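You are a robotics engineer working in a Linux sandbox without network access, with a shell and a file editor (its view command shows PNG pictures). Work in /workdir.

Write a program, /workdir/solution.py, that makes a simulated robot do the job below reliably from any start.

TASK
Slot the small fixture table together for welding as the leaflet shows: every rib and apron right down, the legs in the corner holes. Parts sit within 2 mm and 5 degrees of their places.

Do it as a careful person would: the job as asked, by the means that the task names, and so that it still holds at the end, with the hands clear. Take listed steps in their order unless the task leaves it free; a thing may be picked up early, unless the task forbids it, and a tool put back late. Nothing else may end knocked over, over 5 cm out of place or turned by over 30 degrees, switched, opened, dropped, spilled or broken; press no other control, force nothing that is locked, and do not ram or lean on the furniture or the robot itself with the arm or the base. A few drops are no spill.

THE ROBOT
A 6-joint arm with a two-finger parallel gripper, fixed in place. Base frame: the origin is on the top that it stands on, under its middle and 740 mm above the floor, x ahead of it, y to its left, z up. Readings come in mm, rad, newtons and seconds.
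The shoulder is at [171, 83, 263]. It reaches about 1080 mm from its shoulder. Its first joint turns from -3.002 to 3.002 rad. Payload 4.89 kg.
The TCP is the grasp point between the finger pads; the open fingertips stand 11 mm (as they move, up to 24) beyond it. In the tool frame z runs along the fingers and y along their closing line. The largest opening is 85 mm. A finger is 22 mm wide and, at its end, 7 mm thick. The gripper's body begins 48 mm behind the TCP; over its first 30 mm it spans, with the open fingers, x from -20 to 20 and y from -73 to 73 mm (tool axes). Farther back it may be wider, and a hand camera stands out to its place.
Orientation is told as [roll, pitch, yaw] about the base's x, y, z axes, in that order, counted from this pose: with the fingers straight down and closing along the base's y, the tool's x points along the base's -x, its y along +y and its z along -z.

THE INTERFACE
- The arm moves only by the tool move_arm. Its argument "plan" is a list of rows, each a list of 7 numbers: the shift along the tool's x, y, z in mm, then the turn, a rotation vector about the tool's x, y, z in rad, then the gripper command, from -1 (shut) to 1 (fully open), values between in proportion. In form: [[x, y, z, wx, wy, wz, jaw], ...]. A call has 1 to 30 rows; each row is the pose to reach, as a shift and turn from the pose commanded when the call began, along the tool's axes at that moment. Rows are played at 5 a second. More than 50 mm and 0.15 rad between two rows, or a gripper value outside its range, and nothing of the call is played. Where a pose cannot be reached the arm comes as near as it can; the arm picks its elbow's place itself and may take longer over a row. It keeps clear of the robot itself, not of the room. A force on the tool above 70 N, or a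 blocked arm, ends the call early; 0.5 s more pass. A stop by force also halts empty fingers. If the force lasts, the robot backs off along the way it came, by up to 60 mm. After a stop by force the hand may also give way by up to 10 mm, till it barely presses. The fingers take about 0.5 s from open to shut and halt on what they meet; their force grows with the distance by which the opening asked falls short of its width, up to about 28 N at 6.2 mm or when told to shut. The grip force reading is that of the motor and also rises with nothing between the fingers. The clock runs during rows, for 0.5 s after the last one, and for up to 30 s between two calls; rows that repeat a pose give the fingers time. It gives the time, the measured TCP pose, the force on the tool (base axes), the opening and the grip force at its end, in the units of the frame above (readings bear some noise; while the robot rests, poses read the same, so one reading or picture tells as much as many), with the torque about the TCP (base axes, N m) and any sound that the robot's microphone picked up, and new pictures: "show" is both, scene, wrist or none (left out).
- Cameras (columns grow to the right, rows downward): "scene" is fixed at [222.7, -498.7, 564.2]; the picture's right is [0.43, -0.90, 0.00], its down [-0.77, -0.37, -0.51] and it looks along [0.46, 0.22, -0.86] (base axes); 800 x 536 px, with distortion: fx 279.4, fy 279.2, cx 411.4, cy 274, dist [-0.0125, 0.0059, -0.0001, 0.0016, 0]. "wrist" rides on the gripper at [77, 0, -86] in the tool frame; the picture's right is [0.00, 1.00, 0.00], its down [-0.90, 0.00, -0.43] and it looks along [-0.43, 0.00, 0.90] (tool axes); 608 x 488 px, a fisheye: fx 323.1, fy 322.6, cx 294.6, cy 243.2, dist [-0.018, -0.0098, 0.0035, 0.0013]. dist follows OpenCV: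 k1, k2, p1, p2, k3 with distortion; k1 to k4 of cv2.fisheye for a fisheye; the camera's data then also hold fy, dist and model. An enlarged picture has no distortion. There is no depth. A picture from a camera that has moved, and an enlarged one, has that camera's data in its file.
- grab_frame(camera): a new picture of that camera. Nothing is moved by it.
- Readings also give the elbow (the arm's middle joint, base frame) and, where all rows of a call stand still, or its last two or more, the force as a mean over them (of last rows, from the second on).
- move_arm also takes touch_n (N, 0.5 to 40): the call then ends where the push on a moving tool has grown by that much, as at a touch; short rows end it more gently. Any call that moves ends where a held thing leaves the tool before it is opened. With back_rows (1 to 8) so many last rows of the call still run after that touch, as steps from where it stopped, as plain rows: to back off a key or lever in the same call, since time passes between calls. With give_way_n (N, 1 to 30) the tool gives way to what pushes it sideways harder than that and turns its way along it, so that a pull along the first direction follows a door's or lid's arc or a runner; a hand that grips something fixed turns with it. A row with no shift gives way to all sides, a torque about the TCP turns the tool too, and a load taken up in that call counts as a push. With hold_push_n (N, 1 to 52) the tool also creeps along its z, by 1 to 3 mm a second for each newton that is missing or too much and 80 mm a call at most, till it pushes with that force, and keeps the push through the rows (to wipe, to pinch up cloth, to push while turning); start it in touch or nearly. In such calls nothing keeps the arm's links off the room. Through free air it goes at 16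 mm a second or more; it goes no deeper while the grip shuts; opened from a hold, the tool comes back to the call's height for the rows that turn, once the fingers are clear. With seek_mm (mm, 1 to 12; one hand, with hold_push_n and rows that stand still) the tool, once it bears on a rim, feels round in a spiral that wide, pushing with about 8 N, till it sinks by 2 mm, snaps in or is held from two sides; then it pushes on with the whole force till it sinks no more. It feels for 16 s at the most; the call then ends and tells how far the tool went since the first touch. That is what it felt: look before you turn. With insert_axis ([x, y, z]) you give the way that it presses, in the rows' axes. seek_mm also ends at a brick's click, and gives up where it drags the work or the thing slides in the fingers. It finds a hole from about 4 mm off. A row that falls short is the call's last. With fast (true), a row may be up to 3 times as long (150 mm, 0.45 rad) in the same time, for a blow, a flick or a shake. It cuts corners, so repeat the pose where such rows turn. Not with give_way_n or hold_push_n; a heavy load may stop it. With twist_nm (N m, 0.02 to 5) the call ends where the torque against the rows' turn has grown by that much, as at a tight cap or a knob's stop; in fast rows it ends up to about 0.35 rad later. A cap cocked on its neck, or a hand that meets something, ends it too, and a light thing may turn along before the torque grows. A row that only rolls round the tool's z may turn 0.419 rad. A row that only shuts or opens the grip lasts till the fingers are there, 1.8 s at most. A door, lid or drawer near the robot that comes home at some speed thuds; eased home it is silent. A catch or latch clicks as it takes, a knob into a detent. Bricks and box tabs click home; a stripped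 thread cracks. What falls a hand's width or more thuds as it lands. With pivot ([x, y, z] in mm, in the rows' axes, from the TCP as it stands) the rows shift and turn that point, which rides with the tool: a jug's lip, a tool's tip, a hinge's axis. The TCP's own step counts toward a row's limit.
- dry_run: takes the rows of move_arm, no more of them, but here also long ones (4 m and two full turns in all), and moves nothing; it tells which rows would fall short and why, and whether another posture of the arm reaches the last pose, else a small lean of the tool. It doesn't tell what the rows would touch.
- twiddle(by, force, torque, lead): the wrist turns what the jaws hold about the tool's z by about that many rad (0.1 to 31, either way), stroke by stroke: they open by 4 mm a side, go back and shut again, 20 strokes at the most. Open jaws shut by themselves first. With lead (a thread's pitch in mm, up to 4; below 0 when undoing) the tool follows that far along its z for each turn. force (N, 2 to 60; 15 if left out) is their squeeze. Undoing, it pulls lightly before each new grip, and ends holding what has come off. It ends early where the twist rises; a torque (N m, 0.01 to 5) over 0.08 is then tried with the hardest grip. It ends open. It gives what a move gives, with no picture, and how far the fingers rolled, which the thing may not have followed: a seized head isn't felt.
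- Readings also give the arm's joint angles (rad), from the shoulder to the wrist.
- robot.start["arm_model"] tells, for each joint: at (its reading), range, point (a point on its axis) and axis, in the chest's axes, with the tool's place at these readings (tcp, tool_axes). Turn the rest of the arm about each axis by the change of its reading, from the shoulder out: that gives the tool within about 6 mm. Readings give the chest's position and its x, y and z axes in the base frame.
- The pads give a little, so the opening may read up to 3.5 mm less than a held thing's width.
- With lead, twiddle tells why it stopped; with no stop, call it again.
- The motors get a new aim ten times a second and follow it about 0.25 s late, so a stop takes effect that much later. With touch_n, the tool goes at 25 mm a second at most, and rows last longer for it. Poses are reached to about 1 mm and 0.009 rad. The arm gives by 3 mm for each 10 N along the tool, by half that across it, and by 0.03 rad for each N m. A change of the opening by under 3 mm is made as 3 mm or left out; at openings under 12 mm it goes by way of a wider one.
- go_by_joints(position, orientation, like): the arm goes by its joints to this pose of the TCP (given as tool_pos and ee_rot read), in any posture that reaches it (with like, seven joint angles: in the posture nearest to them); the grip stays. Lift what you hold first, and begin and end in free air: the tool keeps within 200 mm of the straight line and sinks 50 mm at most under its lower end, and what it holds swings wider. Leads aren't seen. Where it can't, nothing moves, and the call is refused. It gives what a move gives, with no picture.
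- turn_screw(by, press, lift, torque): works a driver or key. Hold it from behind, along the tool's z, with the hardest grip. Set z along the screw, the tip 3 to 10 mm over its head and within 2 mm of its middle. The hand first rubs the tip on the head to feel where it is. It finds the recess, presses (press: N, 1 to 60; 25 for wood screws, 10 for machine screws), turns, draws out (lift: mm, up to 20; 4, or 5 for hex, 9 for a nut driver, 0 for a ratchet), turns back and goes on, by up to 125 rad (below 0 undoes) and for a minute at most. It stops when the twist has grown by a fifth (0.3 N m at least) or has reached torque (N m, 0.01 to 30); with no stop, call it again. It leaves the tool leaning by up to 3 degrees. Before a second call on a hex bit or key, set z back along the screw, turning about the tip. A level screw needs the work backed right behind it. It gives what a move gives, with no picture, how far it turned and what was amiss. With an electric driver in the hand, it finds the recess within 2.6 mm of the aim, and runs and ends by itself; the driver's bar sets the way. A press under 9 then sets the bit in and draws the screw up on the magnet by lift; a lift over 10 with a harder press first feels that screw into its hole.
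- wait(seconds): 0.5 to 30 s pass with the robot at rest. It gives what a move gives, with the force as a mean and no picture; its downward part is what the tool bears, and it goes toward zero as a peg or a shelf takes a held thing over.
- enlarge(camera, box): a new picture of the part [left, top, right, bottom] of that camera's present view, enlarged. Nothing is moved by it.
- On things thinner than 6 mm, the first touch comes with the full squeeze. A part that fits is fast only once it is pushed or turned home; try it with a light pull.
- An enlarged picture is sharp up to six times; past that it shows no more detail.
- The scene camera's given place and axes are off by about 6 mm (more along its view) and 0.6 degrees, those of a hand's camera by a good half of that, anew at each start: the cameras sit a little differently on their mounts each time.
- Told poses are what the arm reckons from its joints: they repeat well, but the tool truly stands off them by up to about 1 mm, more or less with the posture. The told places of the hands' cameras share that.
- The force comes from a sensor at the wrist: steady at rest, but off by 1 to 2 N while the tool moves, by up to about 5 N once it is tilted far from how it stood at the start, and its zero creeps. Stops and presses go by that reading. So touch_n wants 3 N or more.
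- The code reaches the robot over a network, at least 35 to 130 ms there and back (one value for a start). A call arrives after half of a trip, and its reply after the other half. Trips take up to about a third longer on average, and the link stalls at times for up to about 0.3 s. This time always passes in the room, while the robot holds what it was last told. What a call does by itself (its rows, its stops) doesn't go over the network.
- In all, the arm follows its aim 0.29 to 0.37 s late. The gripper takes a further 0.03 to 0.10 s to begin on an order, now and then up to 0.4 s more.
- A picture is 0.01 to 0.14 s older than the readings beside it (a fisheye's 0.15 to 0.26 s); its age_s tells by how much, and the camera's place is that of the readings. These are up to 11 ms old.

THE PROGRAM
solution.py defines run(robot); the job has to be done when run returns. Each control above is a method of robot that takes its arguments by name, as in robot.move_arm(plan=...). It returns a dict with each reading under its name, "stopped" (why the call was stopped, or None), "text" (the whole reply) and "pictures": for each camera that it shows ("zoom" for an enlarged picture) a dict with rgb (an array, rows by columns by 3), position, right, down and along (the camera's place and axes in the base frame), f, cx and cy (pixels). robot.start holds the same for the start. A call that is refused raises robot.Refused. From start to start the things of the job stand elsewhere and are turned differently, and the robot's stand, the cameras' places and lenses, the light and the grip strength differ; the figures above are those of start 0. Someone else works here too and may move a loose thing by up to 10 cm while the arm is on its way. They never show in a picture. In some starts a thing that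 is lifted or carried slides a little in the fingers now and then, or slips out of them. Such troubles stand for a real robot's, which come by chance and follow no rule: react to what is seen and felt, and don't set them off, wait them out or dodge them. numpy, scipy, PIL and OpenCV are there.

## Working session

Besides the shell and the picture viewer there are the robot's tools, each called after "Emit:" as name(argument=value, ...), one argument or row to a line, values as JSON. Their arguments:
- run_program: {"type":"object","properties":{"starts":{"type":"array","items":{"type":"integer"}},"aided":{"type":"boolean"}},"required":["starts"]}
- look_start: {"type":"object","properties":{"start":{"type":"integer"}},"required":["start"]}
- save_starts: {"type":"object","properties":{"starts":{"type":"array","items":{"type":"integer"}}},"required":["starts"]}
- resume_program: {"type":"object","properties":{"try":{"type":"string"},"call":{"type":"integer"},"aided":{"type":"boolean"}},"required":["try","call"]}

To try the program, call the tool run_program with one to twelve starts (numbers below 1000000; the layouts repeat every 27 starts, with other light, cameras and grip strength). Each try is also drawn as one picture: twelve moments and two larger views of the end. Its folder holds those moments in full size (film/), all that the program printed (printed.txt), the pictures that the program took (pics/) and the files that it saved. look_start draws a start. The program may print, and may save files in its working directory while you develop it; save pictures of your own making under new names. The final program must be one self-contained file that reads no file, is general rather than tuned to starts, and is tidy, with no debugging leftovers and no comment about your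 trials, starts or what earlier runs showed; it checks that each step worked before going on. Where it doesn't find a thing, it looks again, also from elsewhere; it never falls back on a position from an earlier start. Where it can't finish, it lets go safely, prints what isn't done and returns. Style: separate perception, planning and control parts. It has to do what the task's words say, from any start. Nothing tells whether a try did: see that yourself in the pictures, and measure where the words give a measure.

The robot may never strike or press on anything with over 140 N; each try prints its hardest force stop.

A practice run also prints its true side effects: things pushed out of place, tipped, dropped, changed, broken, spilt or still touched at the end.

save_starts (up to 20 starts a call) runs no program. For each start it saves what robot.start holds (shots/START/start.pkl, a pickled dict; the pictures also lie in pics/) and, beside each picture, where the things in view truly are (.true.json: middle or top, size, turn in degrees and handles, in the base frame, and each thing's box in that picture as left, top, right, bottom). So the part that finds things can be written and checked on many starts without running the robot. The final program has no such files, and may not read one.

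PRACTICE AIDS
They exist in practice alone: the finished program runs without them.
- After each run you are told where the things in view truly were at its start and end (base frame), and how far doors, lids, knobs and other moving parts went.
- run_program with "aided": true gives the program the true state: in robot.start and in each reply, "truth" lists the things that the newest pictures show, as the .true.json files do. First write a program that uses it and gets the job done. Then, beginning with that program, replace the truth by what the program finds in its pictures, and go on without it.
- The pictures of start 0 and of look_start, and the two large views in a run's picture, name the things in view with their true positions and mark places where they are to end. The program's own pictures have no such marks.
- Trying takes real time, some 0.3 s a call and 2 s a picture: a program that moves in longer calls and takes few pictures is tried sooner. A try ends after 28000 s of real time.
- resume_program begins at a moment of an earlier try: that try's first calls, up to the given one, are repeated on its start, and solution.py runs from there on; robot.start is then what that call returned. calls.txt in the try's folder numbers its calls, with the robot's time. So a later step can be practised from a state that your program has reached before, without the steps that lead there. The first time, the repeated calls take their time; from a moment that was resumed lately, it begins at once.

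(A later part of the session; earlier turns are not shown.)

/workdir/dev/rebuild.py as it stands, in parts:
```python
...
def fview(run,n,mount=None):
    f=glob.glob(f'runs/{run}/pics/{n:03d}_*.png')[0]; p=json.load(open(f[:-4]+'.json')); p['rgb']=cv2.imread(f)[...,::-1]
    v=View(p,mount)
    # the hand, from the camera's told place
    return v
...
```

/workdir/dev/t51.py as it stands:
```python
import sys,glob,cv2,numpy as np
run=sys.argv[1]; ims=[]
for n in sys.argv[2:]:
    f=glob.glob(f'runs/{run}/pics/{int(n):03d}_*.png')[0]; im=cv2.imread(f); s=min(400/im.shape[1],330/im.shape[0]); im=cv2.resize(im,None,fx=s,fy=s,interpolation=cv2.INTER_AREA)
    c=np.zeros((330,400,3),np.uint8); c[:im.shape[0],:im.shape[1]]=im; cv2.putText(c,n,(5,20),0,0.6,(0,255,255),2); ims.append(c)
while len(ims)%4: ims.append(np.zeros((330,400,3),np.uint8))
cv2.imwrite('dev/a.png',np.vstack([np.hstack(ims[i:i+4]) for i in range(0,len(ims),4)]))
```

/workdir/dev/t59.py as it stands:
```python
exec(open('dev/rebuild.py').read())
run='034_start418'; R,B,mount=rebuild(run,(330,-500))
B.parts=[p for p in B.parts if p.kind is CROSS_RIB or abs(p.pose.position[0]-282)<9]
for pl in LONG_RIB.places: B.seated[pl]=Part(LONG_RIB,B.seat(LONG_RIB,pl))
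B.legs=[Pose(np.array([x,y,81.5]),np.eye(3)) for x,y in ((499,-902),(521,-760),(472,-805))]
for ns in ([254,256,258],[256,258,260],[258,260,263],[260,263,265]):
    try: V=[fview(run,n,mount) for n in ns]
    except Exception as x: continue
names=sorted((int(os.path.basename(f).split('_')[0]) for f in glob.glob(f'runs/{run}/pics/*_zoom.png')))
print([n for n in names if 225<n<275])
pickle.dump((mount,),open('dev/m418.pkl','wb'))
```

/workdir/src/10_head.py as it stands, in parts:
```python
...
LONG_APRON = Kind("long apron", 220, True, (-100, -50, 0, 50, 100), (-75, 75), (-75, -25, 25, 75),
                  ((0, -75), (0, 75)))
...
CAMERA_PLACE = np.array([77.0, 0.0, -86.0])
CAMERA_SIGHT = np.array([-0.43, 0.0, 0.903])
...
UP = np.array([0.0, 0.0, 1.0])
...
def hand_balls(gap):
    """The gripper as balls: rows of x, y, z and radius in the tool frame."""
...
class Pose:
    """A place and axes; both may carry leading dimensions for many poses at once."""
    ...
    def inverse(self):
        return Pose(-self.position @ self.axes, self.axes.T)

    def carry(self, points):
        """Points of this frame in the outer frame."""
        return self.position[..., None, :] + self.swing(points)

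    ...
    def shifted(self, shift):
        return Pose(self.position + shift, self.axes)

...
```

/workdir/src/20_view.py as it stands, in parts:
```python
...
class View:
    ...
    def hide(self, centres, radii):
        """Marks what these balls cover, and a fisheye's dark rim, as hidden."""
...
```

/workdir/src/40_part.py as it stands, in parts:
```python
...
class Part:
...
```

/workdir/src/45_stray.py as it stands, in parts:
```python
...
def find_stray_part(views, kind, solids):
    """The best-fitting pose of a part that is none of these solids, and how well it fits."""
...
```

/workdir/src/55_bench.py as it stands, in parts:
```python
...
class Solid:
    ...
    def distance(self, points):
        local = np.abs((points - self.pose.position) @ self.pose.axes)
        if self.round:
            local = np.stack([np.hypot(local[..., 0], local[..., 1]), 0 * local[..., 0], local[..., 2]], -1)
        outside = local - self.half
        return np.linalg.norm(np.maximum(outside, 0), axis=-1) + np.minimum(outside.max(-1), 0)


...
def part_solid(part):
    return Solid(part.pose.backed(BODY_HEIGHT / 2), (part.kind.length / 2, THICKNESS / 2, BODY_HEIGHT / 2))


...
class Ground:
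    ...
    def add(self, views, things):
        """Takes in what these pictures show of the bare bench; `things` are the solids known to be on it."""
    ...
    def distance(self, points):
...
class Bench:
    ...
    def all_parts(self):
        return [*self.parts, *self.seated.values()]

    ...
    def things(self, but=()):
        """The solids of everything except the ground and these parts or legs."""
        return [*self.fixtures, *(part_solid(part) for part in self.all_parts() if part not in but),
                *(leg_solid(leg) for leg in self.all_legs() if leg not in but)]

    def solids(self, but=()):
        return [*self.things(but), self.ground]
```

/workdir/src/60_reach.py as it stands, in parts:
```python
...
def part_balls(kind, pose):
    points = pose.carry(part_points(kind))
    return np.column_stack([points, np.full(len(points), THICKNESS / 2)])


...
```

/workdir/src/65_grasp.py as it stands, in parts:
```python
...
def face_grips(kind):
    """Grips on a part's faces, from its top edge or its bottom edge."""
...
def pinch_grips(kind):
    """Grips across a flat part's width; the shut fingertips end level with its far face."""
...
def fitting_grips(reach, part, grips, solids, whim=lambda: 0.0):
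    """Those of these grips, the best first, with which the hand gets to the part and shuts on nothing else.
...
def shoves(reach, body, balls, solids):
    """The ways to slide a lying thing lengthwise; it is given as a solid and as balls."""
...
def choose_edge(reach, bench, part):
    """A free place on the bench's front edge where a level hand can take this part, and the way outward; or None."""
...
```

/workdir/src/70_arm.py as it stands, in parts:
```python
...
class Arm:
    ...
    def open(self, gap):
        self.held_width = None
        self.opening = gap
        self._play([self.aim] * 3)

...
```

```bash
cd /workdir; cat src/55_bench.py src/70_arm.py
```

```text
# ======================================================================================
# Perception: what is where on the bench
# ======================================================================================

SEATED_WITHIN = 2.0


@dataclass(eq=False)
class Solid:
    """A box, or a cylinder about its z, with these half sizes."""
    pose: Pose
    half: tuple
    round: bool = False

    def distance(self, points):
        local = np.abs((points - self.pose.position) @ self.pose.axes)
        if self.round:
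            local = np.stack([np.hypot(local[..., 0], local[..., 1]), 0 * local[..., 0], local[..., 2]], -1)
        outside = local - self.half
        return np.linalg.norm(np.maximum(outside, 0), axis=-1) + np.minimum(outside.max(-1), 0)


def block(middle, angle, length, width, height):
    """A box that stands on the bench."""
    return Solid(Pose(np.array([*middle[:2], height / 2]), turn(UP * angle)), (length / 2, width / 2, height / 2))


def leg_solid(leg):
    return Solid(leg.backed(LEG_LENGTH / 2), (LEG_RADIUS, LEG_RADIUS, LEG_LENGTH / 2), True)


def part_solid(part):
    return Solid(part.pose.backed(BODY_HEIGHT / 2), (part.kind.length / 2, THICKNESS / 2, BODY_HEIGHT / 2))


def part_points(kind):
    """Points all along a part's top edge, middle and bottom edge."""
    return combinations(np.linspace(-0.5, 0.5, 23) * kind.length, [0], [-2, -BODY_HEIGHT / 2, -BODY_HEIGHT - 3])


def rack_solids(parts):
    """The base and the two combs of the rack that these parts stand in."""
    middle = np.mean([part.pose.position for part in parts], 0)
    along, angle = parts[0].pose.axes[:, 0], np.arctan2(*parts[0].pose.axes[1::-1, 0])
    comb, width = parts[0].kind.length / 2 - COMB_INSET, len(parts) * RACK_PITCH - 8
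    return [block(middle, angle, 2 * comb + COMB_SIZE[0], width, RACK_BASE),
            *(block(middle + side * comb * along, angle, COMB_SIZE[0], width, COMB_SIZE[1]) for side in (-1, 1))]


def find_leaflet(views, plate):
    """The leaflet behind the plate as a list of one solid, or of none."""
    width, height = LEAFLET_SIZE
    face = Pose(np.zeros(3), turn([-LEAFLET_LEAN, 0, 0]))
    corners = face.carry(np.array([[-0.5, 0, 0], [0.5, 0, 0], [0.5, 0, 1], [-0.5, 0, 1]]) * [width, 0, height])
    sides = np.roll(corners, -1, 0) - corners
    points = np.concatenate([corners + share * sides for share in np.linspace(0.05, 0.95, 10)])
    tangents = np.tile(unit(sides), (10, 1))
    foot = Pose(plate.at(0, 230, -PLATE_TOP), turn(UP * plate.yaw))
    for blur, *ranges in ((5, span(200, 12.5), span(140, 7), span(0.4, 0.05)),
                          (2, span(12, 3), span(9, 3), span(0.04, 0.01))):
        feet = foot.nudged(combinations(ranges[0], ranges[1], [0], [0], [0], ranges[2]))
        found = [edge_support(view, feet.carry(points), feet.swing(tangents), blur) for view in views]
        support, seen = np.sum(found, (0, 3), float)
        scores = support / np.maximum(seen, len(points))
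        foot = feet[np.argmax(scores)]
    return [Solid((foot @ face).backed(-height / 2), (width / 2 + 2, 3, height / 2 + 2))] * int(scores.max() > 0.4)


class Ground:
    """The bench top as a map, with heights for whatever unknown things cover it.

    Small things count as low; large ones, like the leaning leaflet, rise from their rim inward.
    """
    CELL = 2.0
    HALF = np.array([520.0, 760.0])
    LOW, SLOPE, TALL = 12.0, 1.4, 270.0

    def __init__(self, plate):
        self.frame = Pose(plate.centre * [1, 1, 0], turn(UP * (plate.yaw - np.pi / 2)))
        self.points = level_grid(plate.centre, self.HALF, 1 / self.CELL, 0, plate.yaw - np.pi / 2)
        self.red = np.zeros(self.points.shape[:2], bool)
        self.off_bench = self.off_unknown = self.into_large = np.full(self.red.shape, -1e3)
        self.rim = None  # a point on the front edge and the way outward, once measured closely

    def add(self, views, things):
        """Takes in what these pictures show of the bare bench; `things` are the solids known to be on it."""
        for view in views:
            pixels = view.project(self.points)
            steep = np.linalg.norm(self.points - view.position, axis=-1) < 2.6 * view.position[2]
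            self.red |= steep & view.clear(pixels) & (sample(redness(view.rgb), pixels) > 0.1)
        patches = ndimage.label(ndimage.binary_opening(self.red))[0]
        bare = patches == np.argmax(np.bincount(patches[patches > 0], minlength=2))
        cells = np.argwhere(bare)[:, ::-1].astype(np.int32)
        hull = cv2.convexHull(np.concatenate([cells, cells * np.int32([0, 1])]))
        bench = cv2.fillConvexPoly(np.zeros(bare.shape, np.uint8), hull, 1) > 0
        bench[:, bare.shape[1] - int(np.median(np.argmax(bare[bare.any(1), ::-1], 1))):] = False
        unknown = bench & ~bare
        for solid in things:
            unknown[unknown] = solid.distance(self.points[unknown] + 8 * UP) > 7
        unknown = ndimage.binary_opening(unknown, np.ones((7, 7)))
        large = ndimage.binary_propagation(self._signed(unknown) < -40, mask=unknown)
        self.off_bench, self.off_unknown = self._signed(bench), self._signed(unknown)
        self.into_large = -self._signed(large)

    def _signed(self, mask):
        """The distance to a region of the map, below zero within it."""
        if not mask.any():
            return np.full(mask.shape, 1e3)
        return (ndimage.distance_transform_edt(~mask) - ndimage.distance_transform_edt(mask)) * self.CELL

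    def _cells(self, points):
        local = ((points - self.frame.position) @ self.frame.axes)[..., :2]
        cells = np.rint((np.clip(local, -self.HALF, self.HALF) + self.HALF) / self.CELL).astype(int)
        return cells[..., 1], cells[..., 0]

    def holds(self, points):
        """Whether loose things can lie at these points."""
        cells = self._cells(points)
        return (self.off_bench[cells] < 25) & (self.into_large[cells] < 40)

    def distance(self, points):
        cells, z = self._cells(points), points[..., 2]

        def over(off, height):
            return np.where(off > 0, np.hypot(off, np.maximum(z - height, 0)), z - height)

        tall = (z - np.minimum(self.SLOPE * self.into_large[cells], self.TALL)) / np.hypot(1, self.SLOPE)
        off_bench = self.off_bench[cells]
        if self.rim:
            off_bench = np.maximum(off_bench, (points - self.rim[0]) @ self.rim[1])
        return np.min([over(off_bench, 0), over(self.off_unknown[cells], self.LOW), tall], 0)

    def open_places(self, room):
        """Places with this much bare bench all round, and far from large things."""
        free = (self.off_bench < -room) & (self.off_unknown > room) & (self.into_large < -3 * room)
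        return self.points[::8, ::8][free[::8, ::8]]

    def front_edge(self):
        """Places along the edge that faces away from the robot, and the way outward."""
        rows = np.nonzero((self.off_bench < 0).any(1))[0][::12]
        return self.points[rows, (self.off_bench[rows] < 0).sum(1) - 1], self.frame.axes[:, 0]


def fit_bench_edge(view, place, outward):
    """The point of the bench's edge nearest to `place` and the true way outward; or None."""
    along, steps = np.cross(UP, outward), span(110, 4)
    points = place + np.outer(steps, along)
    pixels, _, height = find_edges(view, redness(view.rgb) * 400, points, along, 28)
    found = height > 0.5 * np.percentile(height, 70)
    if np.sum(found & (height > 20)) < 12:
        return None
    offsets = (view.on_level(pixels[found], 0) - place) @ outward
    slope, offset = least_squares(lambda x: np.polyval(x, steps[found]) - offsets, [0, np.median(offsets)],
                                  loss="cauchy", f_scale=0.4).x
    return place + offset * outward, unit(outward - slope * along)


class Bench:
    """All that is known to be on the bench."""

    def __init__(self, plate):
        self.plate = plate
        self.ground = Ground(plate)
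        self.fixtures = [block(plate.centre, plate.yaw, *PLATE_SIZE, PLATE_TOP),
                         *(block(plate.at(*place), plate.yaw, *CLAMP_SIZE) for place in CLAMP_PLACES)]
        self.parts, self.legs = [], []  # the loose ones
        self.seated, self.set_legs = {}, {}  # by their place on the plate

    def seat(self, kind, place):
        """The pose of a part that is right down in its place."""
        return Pose(self.plate.at(*place, BODY_HEIGHT), turn(UP * (self.plate.yaw + np.pi / 2 * (not kind.lengthwise))))

    def socket(self, hole):
        """The pose of a leg that stands in this hole."""
        return Pose(self.plate.at(*hole, LEG_LENGTH - SPIGOT_HEIGHT), np.eye(3))

    def take_in(self, part):
        """Records a part that has been found, as seated if it is so."""
        corners = part_corners(part.kind)
        for place in part.kind.places:
            seat = self.seat(part.kind, place)
            off = np.abs(seat.inverse().carry(part.pose.carry(corners))) - np.abs(corners)
            if np.abs(off).max() < SEATED_WITHIN:
                self.seated[place] = Part(part.kind, seat)
                return
        self.parts.append(part)

    def over_plate(self, point):
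        return self.fixtures[0].distance(point * [1, 1, 0]) < 5

    def strays(self):
        return [part for part in self.parts if not part.racked]

    def clutter(self):
        """The stray parts that lie on the work."""
        return [part for part in self.strays() if any(map(self.over_plate, part.pose.carry(part_points(part.kind))))]

    def all_parts(self):
        return [*self.parts, *self.seated.values()]

    def all_legs(self):
        return [*self.legs, *self.set_legs.values()]

    def knows(self, leg):
        """Whether this leg is one of those on record."""
        return any(leg_solid(known).distance(leg.backed(20).position) < 0 for known in self.all_legs())

    def missing_kinds(self):
        counts = collections.Counter(part.kind for part in self.all_parts())
        return [kind for kind in LEAFLET_ORDER if counts[kind] < len(kind.places)]

    def missing_legs(self):
        return LEG_COUNT - len(self.all_legs())

    def things(self, but=()):
        """The solids of everything except the ground and these parts or legs."""
        return [*self.fixtures, *(part_solid(part) for part in self.all_parts() if part not in but),
                *(leg_solid(leg) for leg in self.all_legs() if leg not in but)]

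    def solids(self, but=()):
        return [*self.things(but), self.ground]


# ======================================================================================
# Control: the arm and the hand camera
# ======================================================================================

class Setback(Exception):
    """A step did not work out; the job looks afresh and tries again."""


class OutOfReach(Setback):
    """The arm cannot get to a pose, though it has touched nothing."""


class Arm:
    def __init__(self, robot):
        self.robot = robot
        self.reach = Reach(robot.start)
        self.mount = np.zeros(6)
        self.held_width = None
        self.stopped = False
        self._read(robot.start)
        self.aim = self.pose
        self.opening = min(self.gap, FULL_GAP)

    def _read(self, reply):
        self.pose = Pose(np.array(reply["tool_pos"], float),
                         Rotation.from_euler("xyz", reply["ee_rot"]).as_matrix() @ HAND_DOWN)
        self.gap = float(reply["finger_gap"])

    def _is_at(self, pose, distance, angle):
        return (np.abs(self.pose.position - pose.position).max() < distance
                and np.abs(rotvec(self.pose.axes @ pose.axes.T)).max() < angle)

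    def _plan(self, poses):
        jaw = float(np.clip(2 * self.opening / FULL_GAP - 1, -1, 1))
        steps = [self.aim.inverse() @ pose for pose in poses]
        return [[*map(float, step.position), *map(float, rotvec(step.axes)), jaw] for step in steps]

    def _play(self, poses, **options):
        """Plays the poses as rows; tells whether all of them ran."""
        for first in range(0, len(poses), 30):
            batch = poses[first:first + 30]
            try:
                reply = self.robot.move_arm(plan=self._plan(batch), **options)
            except self.robot.Refused as refusal:
                raise Setback(f"a move was refused: {refusal}") from refusal
            self._read(reply)
            self.stopped = bool(reply["stopped"])
            ran = not self.stopped and "out of reach" not in reply["text"]
            self.aim = batch[-1] if ran and self._is_at(batch[-1], 6, 0.05) else self.pose
            if self.held_width and abs(self.gap - self.held_width) > 2.5:
                self.held_width = self.gap if self.gap > 1.5 else None
                raise Setback("the held thing slipped in or out of the fingers")
            if not ran:
                return False
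        return True

    def _rows(self, start, goal, step):
        """Rows from start to goal, at most `step` apart, that begin and end gently."""
        for count in itertools.count(1):
            shares = np.arange(count + 1) / count
            line = self.reach.line(start, goal, shares - 0.09 * np.sin(2 * np.pi * shares))
            turns = rotvec(np.swapaxes(line.axes[:-1], 1, 2) @ line.axes[1:])
            if (np.linalg.norm(np.diff(line.position, axis=0), axis=1).max() <= step
                    and np.linalg.norm(turns, axis=1).max() <= 0.14):
                return [line[i] for i in range(1, count + 1)]

    def move(self, *goals, step=45.0):
        """Goes through these poses in free air and comes to rest at the last."""
        rows = [row for start, goal in zip((self.aim, *goals), goals) for row in self._rows(start, goal, step)]
        if not self._play(rows + rows[-1:]):
            raise Setback("the arm was stopped") if self.stopped else OutOfReach("the arm fell short of a pose")

    def settle(self, goal, step=15.0):
        """Goes to a pose as exactly as the arm's smallest steps allow."""
        self.move(goal, step=step)
        if not self._is_at(goal, 0.8, 0.007):
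            shift, twist = goal.position - self.pose.position, rotvec(goal.axes @ self.pose.axes.T)
            self.move(Pose(goal.position + shift * (np.abs(shift) > 0.7),
                           turn(twist * (np.abs(twist) > 0.006)) @ goal.axes))
            self.aim = goal

    def feel(self, goal, force, step=3.5):
        """Goes slowly towards a pose; tells whether it touched something on the way."""
        return not self._play(self._rows(self.aim, goal, step), touch_n=force)

    def seek_down(self, force, width):
        """Pushes straight down with this force and feels round for the way in."""
        self._play([self.aim] * 4, hold_push_n=force, seek_mm=width, insert_axis=list(map(float, -self.aim.axes[2])))
        self.aim = self.pose

    def open(self, gap):
        self.held_width = None
        self.opening = gap
        self._play([self.aim] * 3)

    def grip(self, widths):
        """Shuts the fingers on a thing of one of these widths."""
        gap, self.opening = self.opening, 0.0
        self._play([self.aim] * 4)
        if self.gap < 1.5 or not any(-3.6 < self.gap - width < 2.5 for width in widths):
            self.open(gap)
            raise Setback("the fingers did not close on the thing")
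        self.held_width = self.gap

    def travel(self, goal, solids, gap=None, load=None, low=False):
        """Goes to a pose over all these solids, with the `load` balls in hand or else to arrive with this gap."""
        if gap is not None and gap < self.opening:
            self.opening = gap
        balls = np.concatenate([body_balls(round(self.gap)), body_balls(self.opening) if load is None else load])
        way = plan_travel(self.reach, self.aim, goal, balls, solids)
        if way is None:
            raise OutOfReach("there is no way for the arm to go")
        if low:
            way = lowered(self.reach, way, min(self.aim.position[2], goal.position[2]), balls, solids)
        self.move(*way, goal, step=45.0 if load is None else 30.0)
        if gap is not None and gap > self.opening:
            self.open(gap)

    def look_at_scene(self):
        return View(self.robot.grab_frame(camera="scene")["pictures"]["scene"])

    def look(self, box=None):
        """A new picture of the hand camera, enlarged if a box is given."""
        reply = self.robot.enlarge(camera="wrist", box=list(box)) if box else self.robot.grab_frame(camera="wrist")
        view = View(reply["pictures"]["zoom" if box else "wrist"], self.mount)
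        balls = hand_balls(self.gap)
        view.hide(self.pose.carry(balls[:, :3]), balls[:, 3] + 1.5)
        return view
```

```bash
cd /workdir; cat dev/load.py; cat > dev/t60.py <<'E'
exec(open('dev/t59.py').read())
import time
print(B.plate.centre,B.plate.yaw)
for s in B.fixtures: print(np.round(s.pose.position),np.round(s.half))
for p in B.parts: print(p.kind.name,np.round(p.pose.position))
E
python dev/t60.py; ls runs/034_start418 | head; grep -n "apron" runs/034_start418/*.txt | head -8 | cut -c1-300
```

```text
import pickle,sys,glob,time,os
for f in sorted(glob.glob('/workdir/src/*.py')): exec(compile(open(f).read(),f,'exec'))
np.set_printoptions(precision=4,suppress=True,linewidth=200)
def pic(r): return list(r['pictures'].values())[0]
def tool(r): return Pose(np.array(r['tool_pos'],float),Rotation.from_euler('xyz',r['ee_rot']).as_matrix()@HAND_DOWN)
def mkview(r,mount):
    v=View(pic(r),mount); b=hand_balls(r['reading']['finger_gap']); v.hide(tool(r['reading']).carry(b[:,:3]),b[:,3]+2); return v
def bgr(v): return np.ascontiguousarray(v.rgb[...,::-1].astype(np.uint8))
def sheet(ims,cols,out='dev/a.png'):
    H=max(i.shape[0] for i in ims); W=max(i.shape[1] for i in ims); M=np.zeros((-(-len(ims)//cols)*H,cols*W,3),np.uint8)
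    for k,i in enumerate(ims):
        r,c=divmod(k,cols); M[r*H:r*H+i.shape[0],c*W:c*W+i.shape[1]]=i if i.ndim==3 else i[...,None]
    cv2.imwrite(out,M)
def dots(im,v,pts,col=(0,255,0)):
    for p in v.project(pts):
        if np.abs(p).max()<5000: cv2.circle(im,(int(p[0]*16),int(p[1]*16)),14,col,-1,cv2.LINE_AA,4)
def runlog(name):
    o=pickle.load(open(f'/workdir/runs/{name}/out.pkl','rb'))
    return o
def lview(o,e,mount=True):
    p=dict(pic(e)); p['rgb']=cv2.imdecode(p['rgb'],1)
    v=View(p,o['mount'] if mount else None)
    if mount:
        b=hand_balls(e['reading']['finger_gap']); v.hide(tool(e['reading']).carry(b[:,:3]),b[:,3]+1.5)
    return v
def tagged(o,*tags): return [e for e in o['log'] if e['tag'] in tags and e['call'] in ('enlarge','grab_frame')]
def label(im,t): cv2.putText(im,str(t),(5,20),0,0.6,(0,255,255),2); return im
def calls(o,a,b,txt=False):
    for e in o['log'][a-1:b]:
        r=e['reading']; kw={k:v for k,v in e['kw'].items() if k not in('plan','insert_axis','camera')}
        print(e['n'],'%.0f'%r['time_s'],e['call'][:4],len(e['kw'].get('plan',[])),kw or '',e['tag'].split('/')[-1],np.round(r['tool_pos'],1),np.round(r['ee_rot'],3),'F',np.round(r['wrist_force'],1),'g',r['finger_gap'],(e.get('stopped') or '')[:50],np.round(r['joint angles'],2) if txt else '',e['text'][:txt] if txt else '')
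def at(o,n): return lview(o,o['log'][n-1])
[231, 234, 236, 238, 240, 244, 246, 248, 250, 252, 254, 257, 259, 261, 263, 265, 268, 271, 274]
[ 329.9062 -501.3284    6.    ] 1.573221681862782
[ 330. -501.    3.] [122.  87.   3.]
[ 330. -638.   10.] [22. 12. 10.]
[ 330. -364.   10.] [22. 12. 10.]
[ 121. -428.  133.] [212.   3. 150.]
[ 301. -809.    2.] [65. 68.  2.]
[ 301. -869.   11.] [ 5. 68. 11.]
[ 301. -749.   11.] [ 5. 68. 11.]
[ 329. -210.    2.] [40. 86.  2.]
[ 364. -210.   11.] [ 5. 86. 11.]
[ 294. -210.   11.] [ 5. 86. 11.]
long rib [ 283. -809.   50.]
cross rib [ 329. -138.   50.]
cross rib [ 329. -174.   50.]
cross rib [ 329. -210.   50.]
cross rib [ 329. -246.   50.]
cross rib [ 329. -282.   50.]
calls.txt
film
film.png
pics
printed.txt
solution.py
runs/034_start418/printed.txt:2:Not done: long apron at (0, -75), long apron at (0, 75), cross rib at (0, 0), cross rib at (-50, 0), cross rib at (50, 0), end apron at (-100, 0), end apron at (100, 0), leg at (-75, -50), leg at (-75, 50), leg at (75, -50), leg at (75, 50).
```

```bash
cd /workdir; cat src/45_stray.py | sed -n 1,90p; python dev/t51.py 034_start418 254 257 259 261 263 265 >/dev/null; sed -n 1,60p src/10_head.py
```

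```text
# ======================================================================================
# Perception: a rib or apron that lies about in any pose
# ======================================================================================

STRAY_DOUBT = (2, 2, 2, 0.06, 0.02, 0.02)


def straight_edges(views, least, count):
    """End points of straight edges above the bench that several pictures show."""
    heights = combinations(np.arange(0, 91, 2.5), np.arange(0, 91, 2.5))
    shares = np.linspace(0, 1, 9)[:, None]
    edges, scores = [], []
    for view in views:
        lines = cv2.createLineSegmentDetector().detect(np.ascontiguousarray(view.rgb[..., 2]).astype(np.uint8))[0]
        lines = np.zeros((0, 2, 2)) if lines is None else lines.reshape(-1, 2, 2)
        lengths = np.linalg.norm(np.diff(view.on_level(lines, 20), axis=1)[:, 0], axis=-1)
        for i in np.argsort(-lengths)[:min(80, np.sum(lengths > least))]:
            ends = view.on_level(lines[i], heights[np.abs(np.diff(heights)[:, 0]) < 0.8 * lengths[i], :, None])
            along = unit(ends[:, 1:] - ends[:, :1])
            found = [edge_support(other, ends[:, :1] + shares * (ends[:, 1:] - ends[:, :1]), along, 1.2)[0].mean(1)
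                     for other in views if other is not view]
            support = np.mean(np.sqrt(found), 0)
            edges.append(ends[np.argmax(support)])
            scores.append(support.max() * min(lengths[i], 70) ** 0.3)
    edges = np.reshape(edges, (-1, 2, 3))
    return edges[best_apart(edges.mean(1), scores, 3, count)]


def outline_support(views, kind, poses, blur):
    """Mean edge support for the outline of a part at each of these poses, however they lie."""
    points, normals, _ = part_outline(kind, 12.0)
    tangents = poses.swing(np.cross([0, 1.0, 0], normals))
    total, count = 0, 0
    for view in views:
        facing_camera = (unit(view.position - poses.position) * poses.axes[..., 1]).sum(-1)
        face = np.sign(facing_camera)[:, None, None] * [0, THICKNESS / 2, 0]
        support, seen = edge_support(view, poses.carry(points + face), tangents, blur)
        weight = np.minimum(np.abs(facing_camera) / 0.3, 1)
        total, count = total + weight * support.sum(1), count + weight * seen.sum(1)
    depth = np.maximum(-poses.carry(part_corners(kind))[..., 2].min(-1), 0)
    return total / np.maximum(count, 1.3 * len(points)) - 0.01 * depth


def part_corners(kind):
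    return combinations((-kind.length / 2, kind.length / 2), [0], (0, -BODY_HEIGHT))


def poses_along(views, kind, edge):
    """Part poses that have this edge for one of their long edges."""
    x, rolls = unit(edge[1] - edge[0]), np.radians(np.arange(0, 360, 3))
    level = unit(np.cross(UP, x))
    across = np.outer(np.cos(rolls), np.cross(level, x)) + np.outer(np.sin(rolls), level)
    other = np.linspace(*edge, 9) + BODY_HEIGHT * across[:, None]
    support = np.mean([edge_support(view, other, x, 1.5)[0].mean(1) for view in views], 0) * (other[:, 4, 2] > -3)
    shifts = combinations(span(kind.length / 2, 2.0), (-THICKNESS / 2, THICKNESS / 2), [0], [0], [0], [0])
    poses = []
    for way in across[[0, *best_apart(across, support, 0.15, 2)]]:
        for top, z in ((edge.mean(0), -way), (edge.mean(0) + BODY_HEIGHT * way, way)):
            poses.append(Pose(top, axes_of(x, z)).nudged(shifts))
    return Pose(np.concatenate([p.position for p in poses]), np.concatenate([p.axes for p in poses]))


def climb_part(views, kind, pose):
    scale = np.array([1, 1, 1, 1 / 30, 1 / 90, 1 / 90])
    for size, moves in zip(np.geomspace(2.0, 0.3, 8), np.random.default_rng(0).normal(size=(8, 150, 6))):
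        moves[0] = 0
        poses = pose.nudged(moves * size * scale)
        support = outline_support(views, kind, poses, 1.2 if size < 0.8 else 2.5)
        pose = poses[np.argmax(support)]
    return pose, support.max()


def find_stray_part(views, kind, solids):
    """The best-fitting pose of a part that is none of these solids, and how well it fits."""
    def inside(points, depth):
        return np.min([solid.distance(points) for solid in solids], 0) < -depth

    edges = straight_edges(views, 22, 150)
    edges = edges[~inside(np.linspace(edges[:, 0], edges[:, 1], 5), -1.5).all(0)][:50]
    starts = []
    for edge in edges:
        poses = poses_along(views, kind, edge)
        support = outline_support(views, kind, poses, 2.0)
        starts.append((support.max(), poses[np.argmax(support)]))
    climbed = [climb_part(views, kind, pose) for _, pose in sorted(starts, key=lambda start: -start[0])[:14]]
    middle_line = combinations(np.linspace(-0.45, 0.45, 10) * kind.length, [0], (-8, -32))
    climbed = [(pose, support) for pose, support in climbed if inside(pose.carry(middle_line), -1).mean() < 0.4]
    fits = [fit_part(views, kind, pose, STRAY_DOUBT)
            for pose, _ in sorted(climbed, key=lambda found: -found[1])[:4]]
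    return max(fits, key=lambda fit: fit[1], default=(None, 0.0))
"""Slots the small fixture table together: long ribs, long aprons, cross ribs, end aprons, legs.

Lengths are in mm, angles in rad, forces in N; places are in the robot's base frame.
"""
import collections
import contextlib
import functools
import itertools
from dataclasses import dataclass, replace

import cv2
import numpy as np
from scipy import ndimage
from scipy.optimize import least_squares
from scipy.spatial.transform import Rotation

# ======================================================================================
# The kit and the hand
# ======================================================================================

# Top plate, in its own frame: u along it, v across it.
PLATE_SIZE = (243.5, 173.4)
PLATE_TOP = 6.0
HOLE_RADIUS = 8.5
HOLES = [(u, v) for u in (-75, -25, 25, 75) for v in (-50, 0, 50)]
CORNER_HOLES = [(u, v) for u in (-75, 75) for v in (-50, 50)]
SLOT_SIZE = (20.55, 4.55)
SLOTS_ALONG = [(s * a, t * a) for a in (25, 75) for s in (-1, 1) for t in (-1, 1)]
SLOTS_ACROSS = [(u, 0) for u in (-50, 0, 50)] + [(u, v) for u in (-100, 100) for v in (-50, 50)]
CLAMP_SIZE = (44.0, 24.0, 20.0)
CLAMP_PLACES = ((-137, 0), (137, 0))

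# Ribs and aprons, in their own frame: x along them, z up, the origin in the top edge's middle.
THICKNESS = 4.0
BODY_HEIGHT = 40.0
TAB_HEIGHT = 5.5
NOTCH_DEPTH = 20.0
NOTCH_MOUTH = 7.55
TOP_FACE = 3.65  # what the rounded edges leave of the thickness
RACK_PITCH = 36.0
RACKED_TOP = 49.5
RACK_BASE = 3.0
COMB_SIZE = (10.0, 22.0)
COMB_INSET = 50.0  # from a racked part's end


@dataclass(frozen=True)
class Kind:
    name: str
    length: float
    lengthwise: bool  # runs along the plate and has its notches at the top
    notches: tuple
    tabs: tuple
    holes: tuple
    places: tuple  # (u, v) of its middle on the plate


LONG_RIB = Kind("long rib", 220, True, (-100, -50, 0, 50, 100), (-25, 25), (), ((0, -25), (0, 25)))
LONG_APRON = Kind("long apron", 220, True, (-100, -50, 0, 50, 100), (-75, 75), (-75, -25, 25, 75),
                  ((0, -75), (0, 75)))
```

View /workdir/dev/a.png

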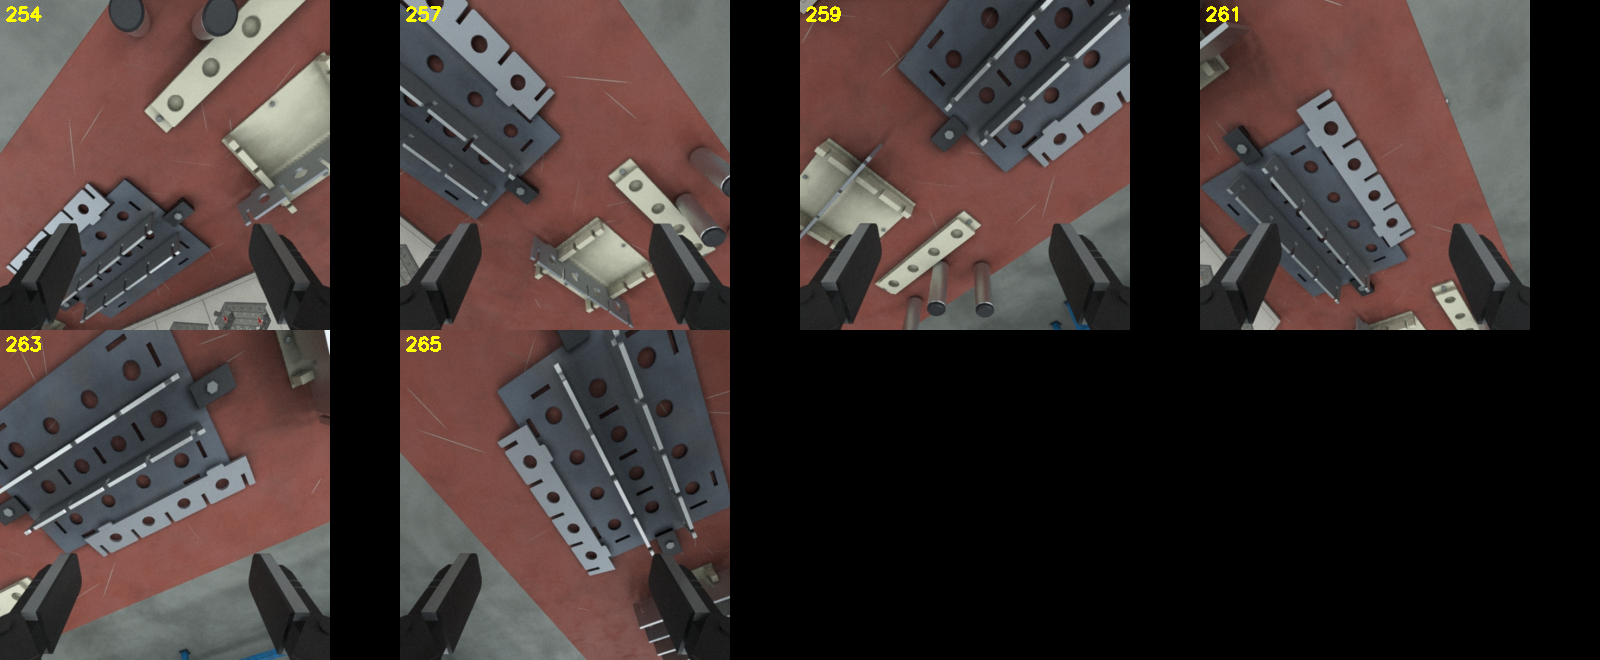

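```bash
cd /workdir; cat > dev/t60.py <<'E'
exec(open('dev/t59.py').read())
import time
V=[fview(run,n,mount) for n in (261,263,265)]
for v in V:
    cam=Pose(v.told_position,v.told_axes)@Pose(CAMERA_PLACE,np.column_stack([[0,1,0],[-0.903,0,-0.43],CAMERA_SIGHT])).inverse()
    b=hand_balls(85); v.hide(cam.carry(b[:,:3]),b[:,3]+3)
pose,share=find_stray_part(V,LONG_APRON,[B.fixtures[0],*map(part_solid,B.all_parts())])
print(pose.position,pose.axes,share)
part=Part(LONG_APRON,pose); B.parts.append(part)
B.ground.add(V,B.things())
t=time.time(); edge=choose_edge(R,B,part); print('edge',edge,time.time()-t)
sol=B.solids(but=[part,*B.legs])
g=list(itertools.islice(fitting_grips(R,part,[*face_grips(part.kind),*pinch_grips(part.kind)],sol),5)); print(len(g),[(x.cost,x.width,x.gap) for x in g])
pickle.dump((R,B,part),open('dev/w418.pkl','wb'))
im=np.zeros(B.ground.red.shape+(3,),np.uint8); im[B.ground.off_bench<0]=(80,80,80); im[B.ground.red]=(0,0,160); im[B.ground.off_unknown<0]=(0,255,255)
for s in B.things(): im[s.distance(B.ground.points+3*UP)<1]=(255,0,0)
cv2.imwrite('dev/a.png',im)
E
python dev/t60.py
```

```text
[231, 234, 236, 238, 240, 244, 246, 248, 250, 252, 254, 257, 259, 261, 263, 265, 268, 271, 274]
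[ 446.4683 -473.1636    1.9187] [[ 0.0006 -0.1964  0.9805]
 [-1.     -0.0018  0.0002]
 [ 0.0017 -0.9805 -0.1964]] 0.8882421420256111
edge (array([ 547.2119, -214.8005,    0.    ]), array([1.    , 0.0024, 0.    ])) 0.0602874755859375
0 []
```

View /workdir/dev/a.png

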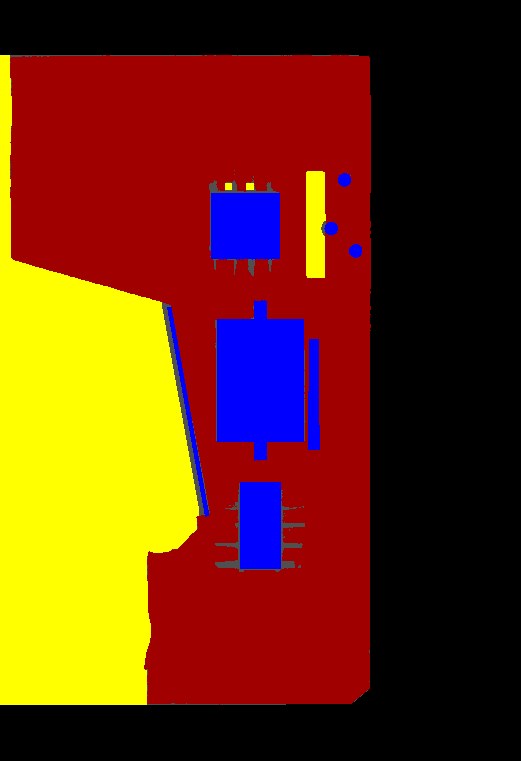

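```bash
cd /workdir; cat > dev/t61.py <<'E'
exec(open('dev/load.py').read())
R,B,part=pickle.load(open('dev/w418.pkl','rb'))
sol=B.solids(but=[part])
for s in shoves(R,part_solid(part),part_balls(part.kind,part.pose),sol):
    P=Part(part.kind,part.pose.shifted(s.shift))
    g=next(fitting_grips(R,P,sorted(pinch_grips(part.kind),key=lambda g:g.cost),sol),None)
    print(np.round(s.shift),np.round(s.hand.position),g and round(g.cost,2))
for d in (20,35,55,80,110):
  for sg in (1,-1):
    P=Part(part.kind,part.pose.shifted(np.array([0,sg*d,0])))
    g=next(fitting_grips(R,P,sorted(pinch_grips(part.kind),key=lambda g:g.cost),sol),None)
    print(sg*d,g and (round(g.cost,2),np.round((P.pose@g.hand).position)))
E
python dev/t61.py; sed -n 60,203p src/10_head.py
```

```text
[  0. -20.   0.] [ 427. -346.   30.] None
[  0. -35.   0.] [ 427. -346.   30.] None
[  0. -55.   0.] [ 427. -346.   30.] None
[  0. -80.   0.] [ 427. -346.   30.] None
[   0. -110.    0.] [ 427. -346.   30.] None
[-0. 20. -0.] [ 427. -600.   30.] None
[-0. 35. -0.] [ 427. -600.   30.] None
[-0. 55. -0.] [ 427. -600.   30.] None
20 None
-20 None
35 None
-35 None
55 None
-55 None
80 None
-80 None
110 None
-110 None
                  ((0, -75), (0, 75)))
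CROSS_RIB = Kind("cross rib", 170, False, (-75, -25, 25, 75), (0,), (), ((0, 0), (-50, 0), (50, 0)))
END_APRON = Kind("end apron", 170, False, (-75, -25, 25, 75), (-50, 50), (-50, 0, 50), ((-100, 0), (100, 0)))
LEAFLET_ORDER = (LONG_RIB, LONG_APRON, CROSS_RIB, END_APRON)
RACKS = ((LONG_RIB, LONG_APRON), (CROSS_RIB, END_APRON))

# Legs, in their own frame: the origin in the middle of the black cap's top, z up through it.
LEG_COUNT = 4
LEG_LENGTH = 81.5
LEG_RADIUS = 12.5
CAP_HEIGHT = 6.0
SPIGOT_HEIGHT = 5.5
SPIGOT_RADIUS = 8.0

# The leaflet leans back on its stand.
LEAFLET_SIZE = (420.0, 297.0)
LEAFLET_LEAN = 0.468

# The hand, in the tool frame.
FULL_GAP = 85.0
PAD_WIDTH = 22.0
CAMERA_PLACE = np.array([77.0, 0.0, -86.0])
CAMERA_SIGHT = np.array([-0.43, 0.0, 0.903])
CAMERA_BALLS = np.array([[82.0, 0, -102, 28], [55, 0, -115, 28], [-46, 0, -88, 24]])
ARM_RADIUS = 42.0

UP = np.array([0.0, 0.0, 1.0])
HAND_DOWN = np.diag([-1.0, 1.0, -1.0])


def unit(v):
    v = np.asarray(v, float)
    return v / np.linalg.norm(v, axis=-1, keepdims=True)


def turn(rotvec):
    return Rotation.from_rotvec(rotvec).as_matrix()


def rotvec(matrix):
    return Rotation.from_matrix(matrix).as_rotvec()


def heading(angle):
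    return np.array([np.cos(angle), np.sin(angle), 0.0])


def wrap(angle, period=2 * np.pi):
    return (angle + period / 2) % period - period / 2


def tilt_of(direction):
    """The angle between a direction and the vertical."""
    return np.arccos(np.clip(direction[..., 2], -1, 1))


def hand_axes(yaw, lean=0.0):
    """Tool axes of a hand that points down; a positive lean raises the camera's side."""
    return turn(UP * yaw) @ turn([0.0, lean, 0.0]) @ HAND_DOWN


def axes_of(x, z):
    return np.stack([x, np.cross(z, x), z], -1)


def axes_about(z):
    """Axes with this z; their x is level."""
    return axes_of(unit(np.cross(UP, z) + [1e-9, 0, 0]), z)


def fingertip(gap):
    """How far the fingertips stand beyond the TCP at this opening."""
    return np.sqrt(57.15 ** 2 - (gap / 2 - 4.9) ** 2) - 32.5


def hand_balls(gap):
    """The gripper as balls: rows of x, y, z and radius in the tool frame."""
    face, tip = gap / 2, fingertip(gap)
    knuckle = np.array([56 + gap / 14, -64 - 23 * (gap / FULL_GAP) ** 1.5])
    heel, joint = np.array([face + 25.7, tip - 51.4]), np.array([face + 7.8, tip - 44.8])
    finger = [(x, face + y, tip, 0) for x in (-11, 11) for y in (0, 7)]
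    finger += [(x, face + 3.6, tip - z, 3.6) for x in (-7.5, 0, 7.5) for z in (3.6, 10, 17, 24, 31)]
    for start, end, width, radius, count in (((face + 7, tip - 24), joint, 7, 6.5, 3), (joint, heel, 7, 7, 3),
                                             (heel, knuckle, 7, 7, 6), (joint, (13, -77), 12.5, 7, 6)):
        finger += [(x, y, z, radius) for y, z in np.linspace(start, end, count) for x in (-width, 0, width)]
    palm = [(x, y, -61, 13) for x in (-8, 8) for y in (-26, -9, 9, 26)]
    body = [(0, 0, z, 42) for z in (-108, -135, -165, -200)]
    return np.concatenate([finger, np.multiply(finger, [1, -1, 1, 1]), palm, body])


@functools.lru_cache
def body_balls(gap):
    """The gripper with its camera."""
    return np.concatenate([hand_balls(gap), CAMERA_BALLS])


@dataclass(eq=False)
class Pose:
    """A place and axes; both may carry leading dimensions for many poses at once."""
    position: np.ndarray
    axes: np.ndarray

    def __matmul__(self, other):
        return Pose(self.position + (self.axes @ other.position[..., None])[..., 0], self.axes @ other.axes)

    def __getitem__(self, index):
        return Pose(self.position[index], self.axes[index])

    def __iter__(self):
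        return map(Pose, self.position, self.axes)

    def inverse(self):
        return Pose(-self.position @ self.axes, self.axes.T)

    def carry(self, points):
        """Points of this frame in the outer frame."""
        return self.position[..., None, :] + self.swing(points)

    def swing(self, directions):
        return np.asarray(directions, float) @ np.swapaxes(self.axes, -1, -2)

    def shifted(self, shift):
        return Pose(self.position + shift, self.axes)

    def backed(self, distance):
        """Drawn back along its own z."""
        position = self.position - np.asarray(distance, float)[..., None] * self.axes[..., 2]
        return Pose(position, np.broadcast_to(self.axes, position.shape + (3,)))

    def nudged(self, change):
        """Shifted along and turned about its own axes by rows of (x, y, z, wx, wy, wz)."""
        change = np.asarray(change, float)
        return self @ Pose(change[..., :3], turn(change[..., 3:]))


def combinations(*ranges):
    return np.stack(np.meshgrid(*ranges, indexing="ij"), -1).reshape(-1, len(ranges)).astype(float)


def span(half, step):
    """Values from -half to half."""
    return np.arange(-round(half / step), round(half / step) + 1) * step
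```

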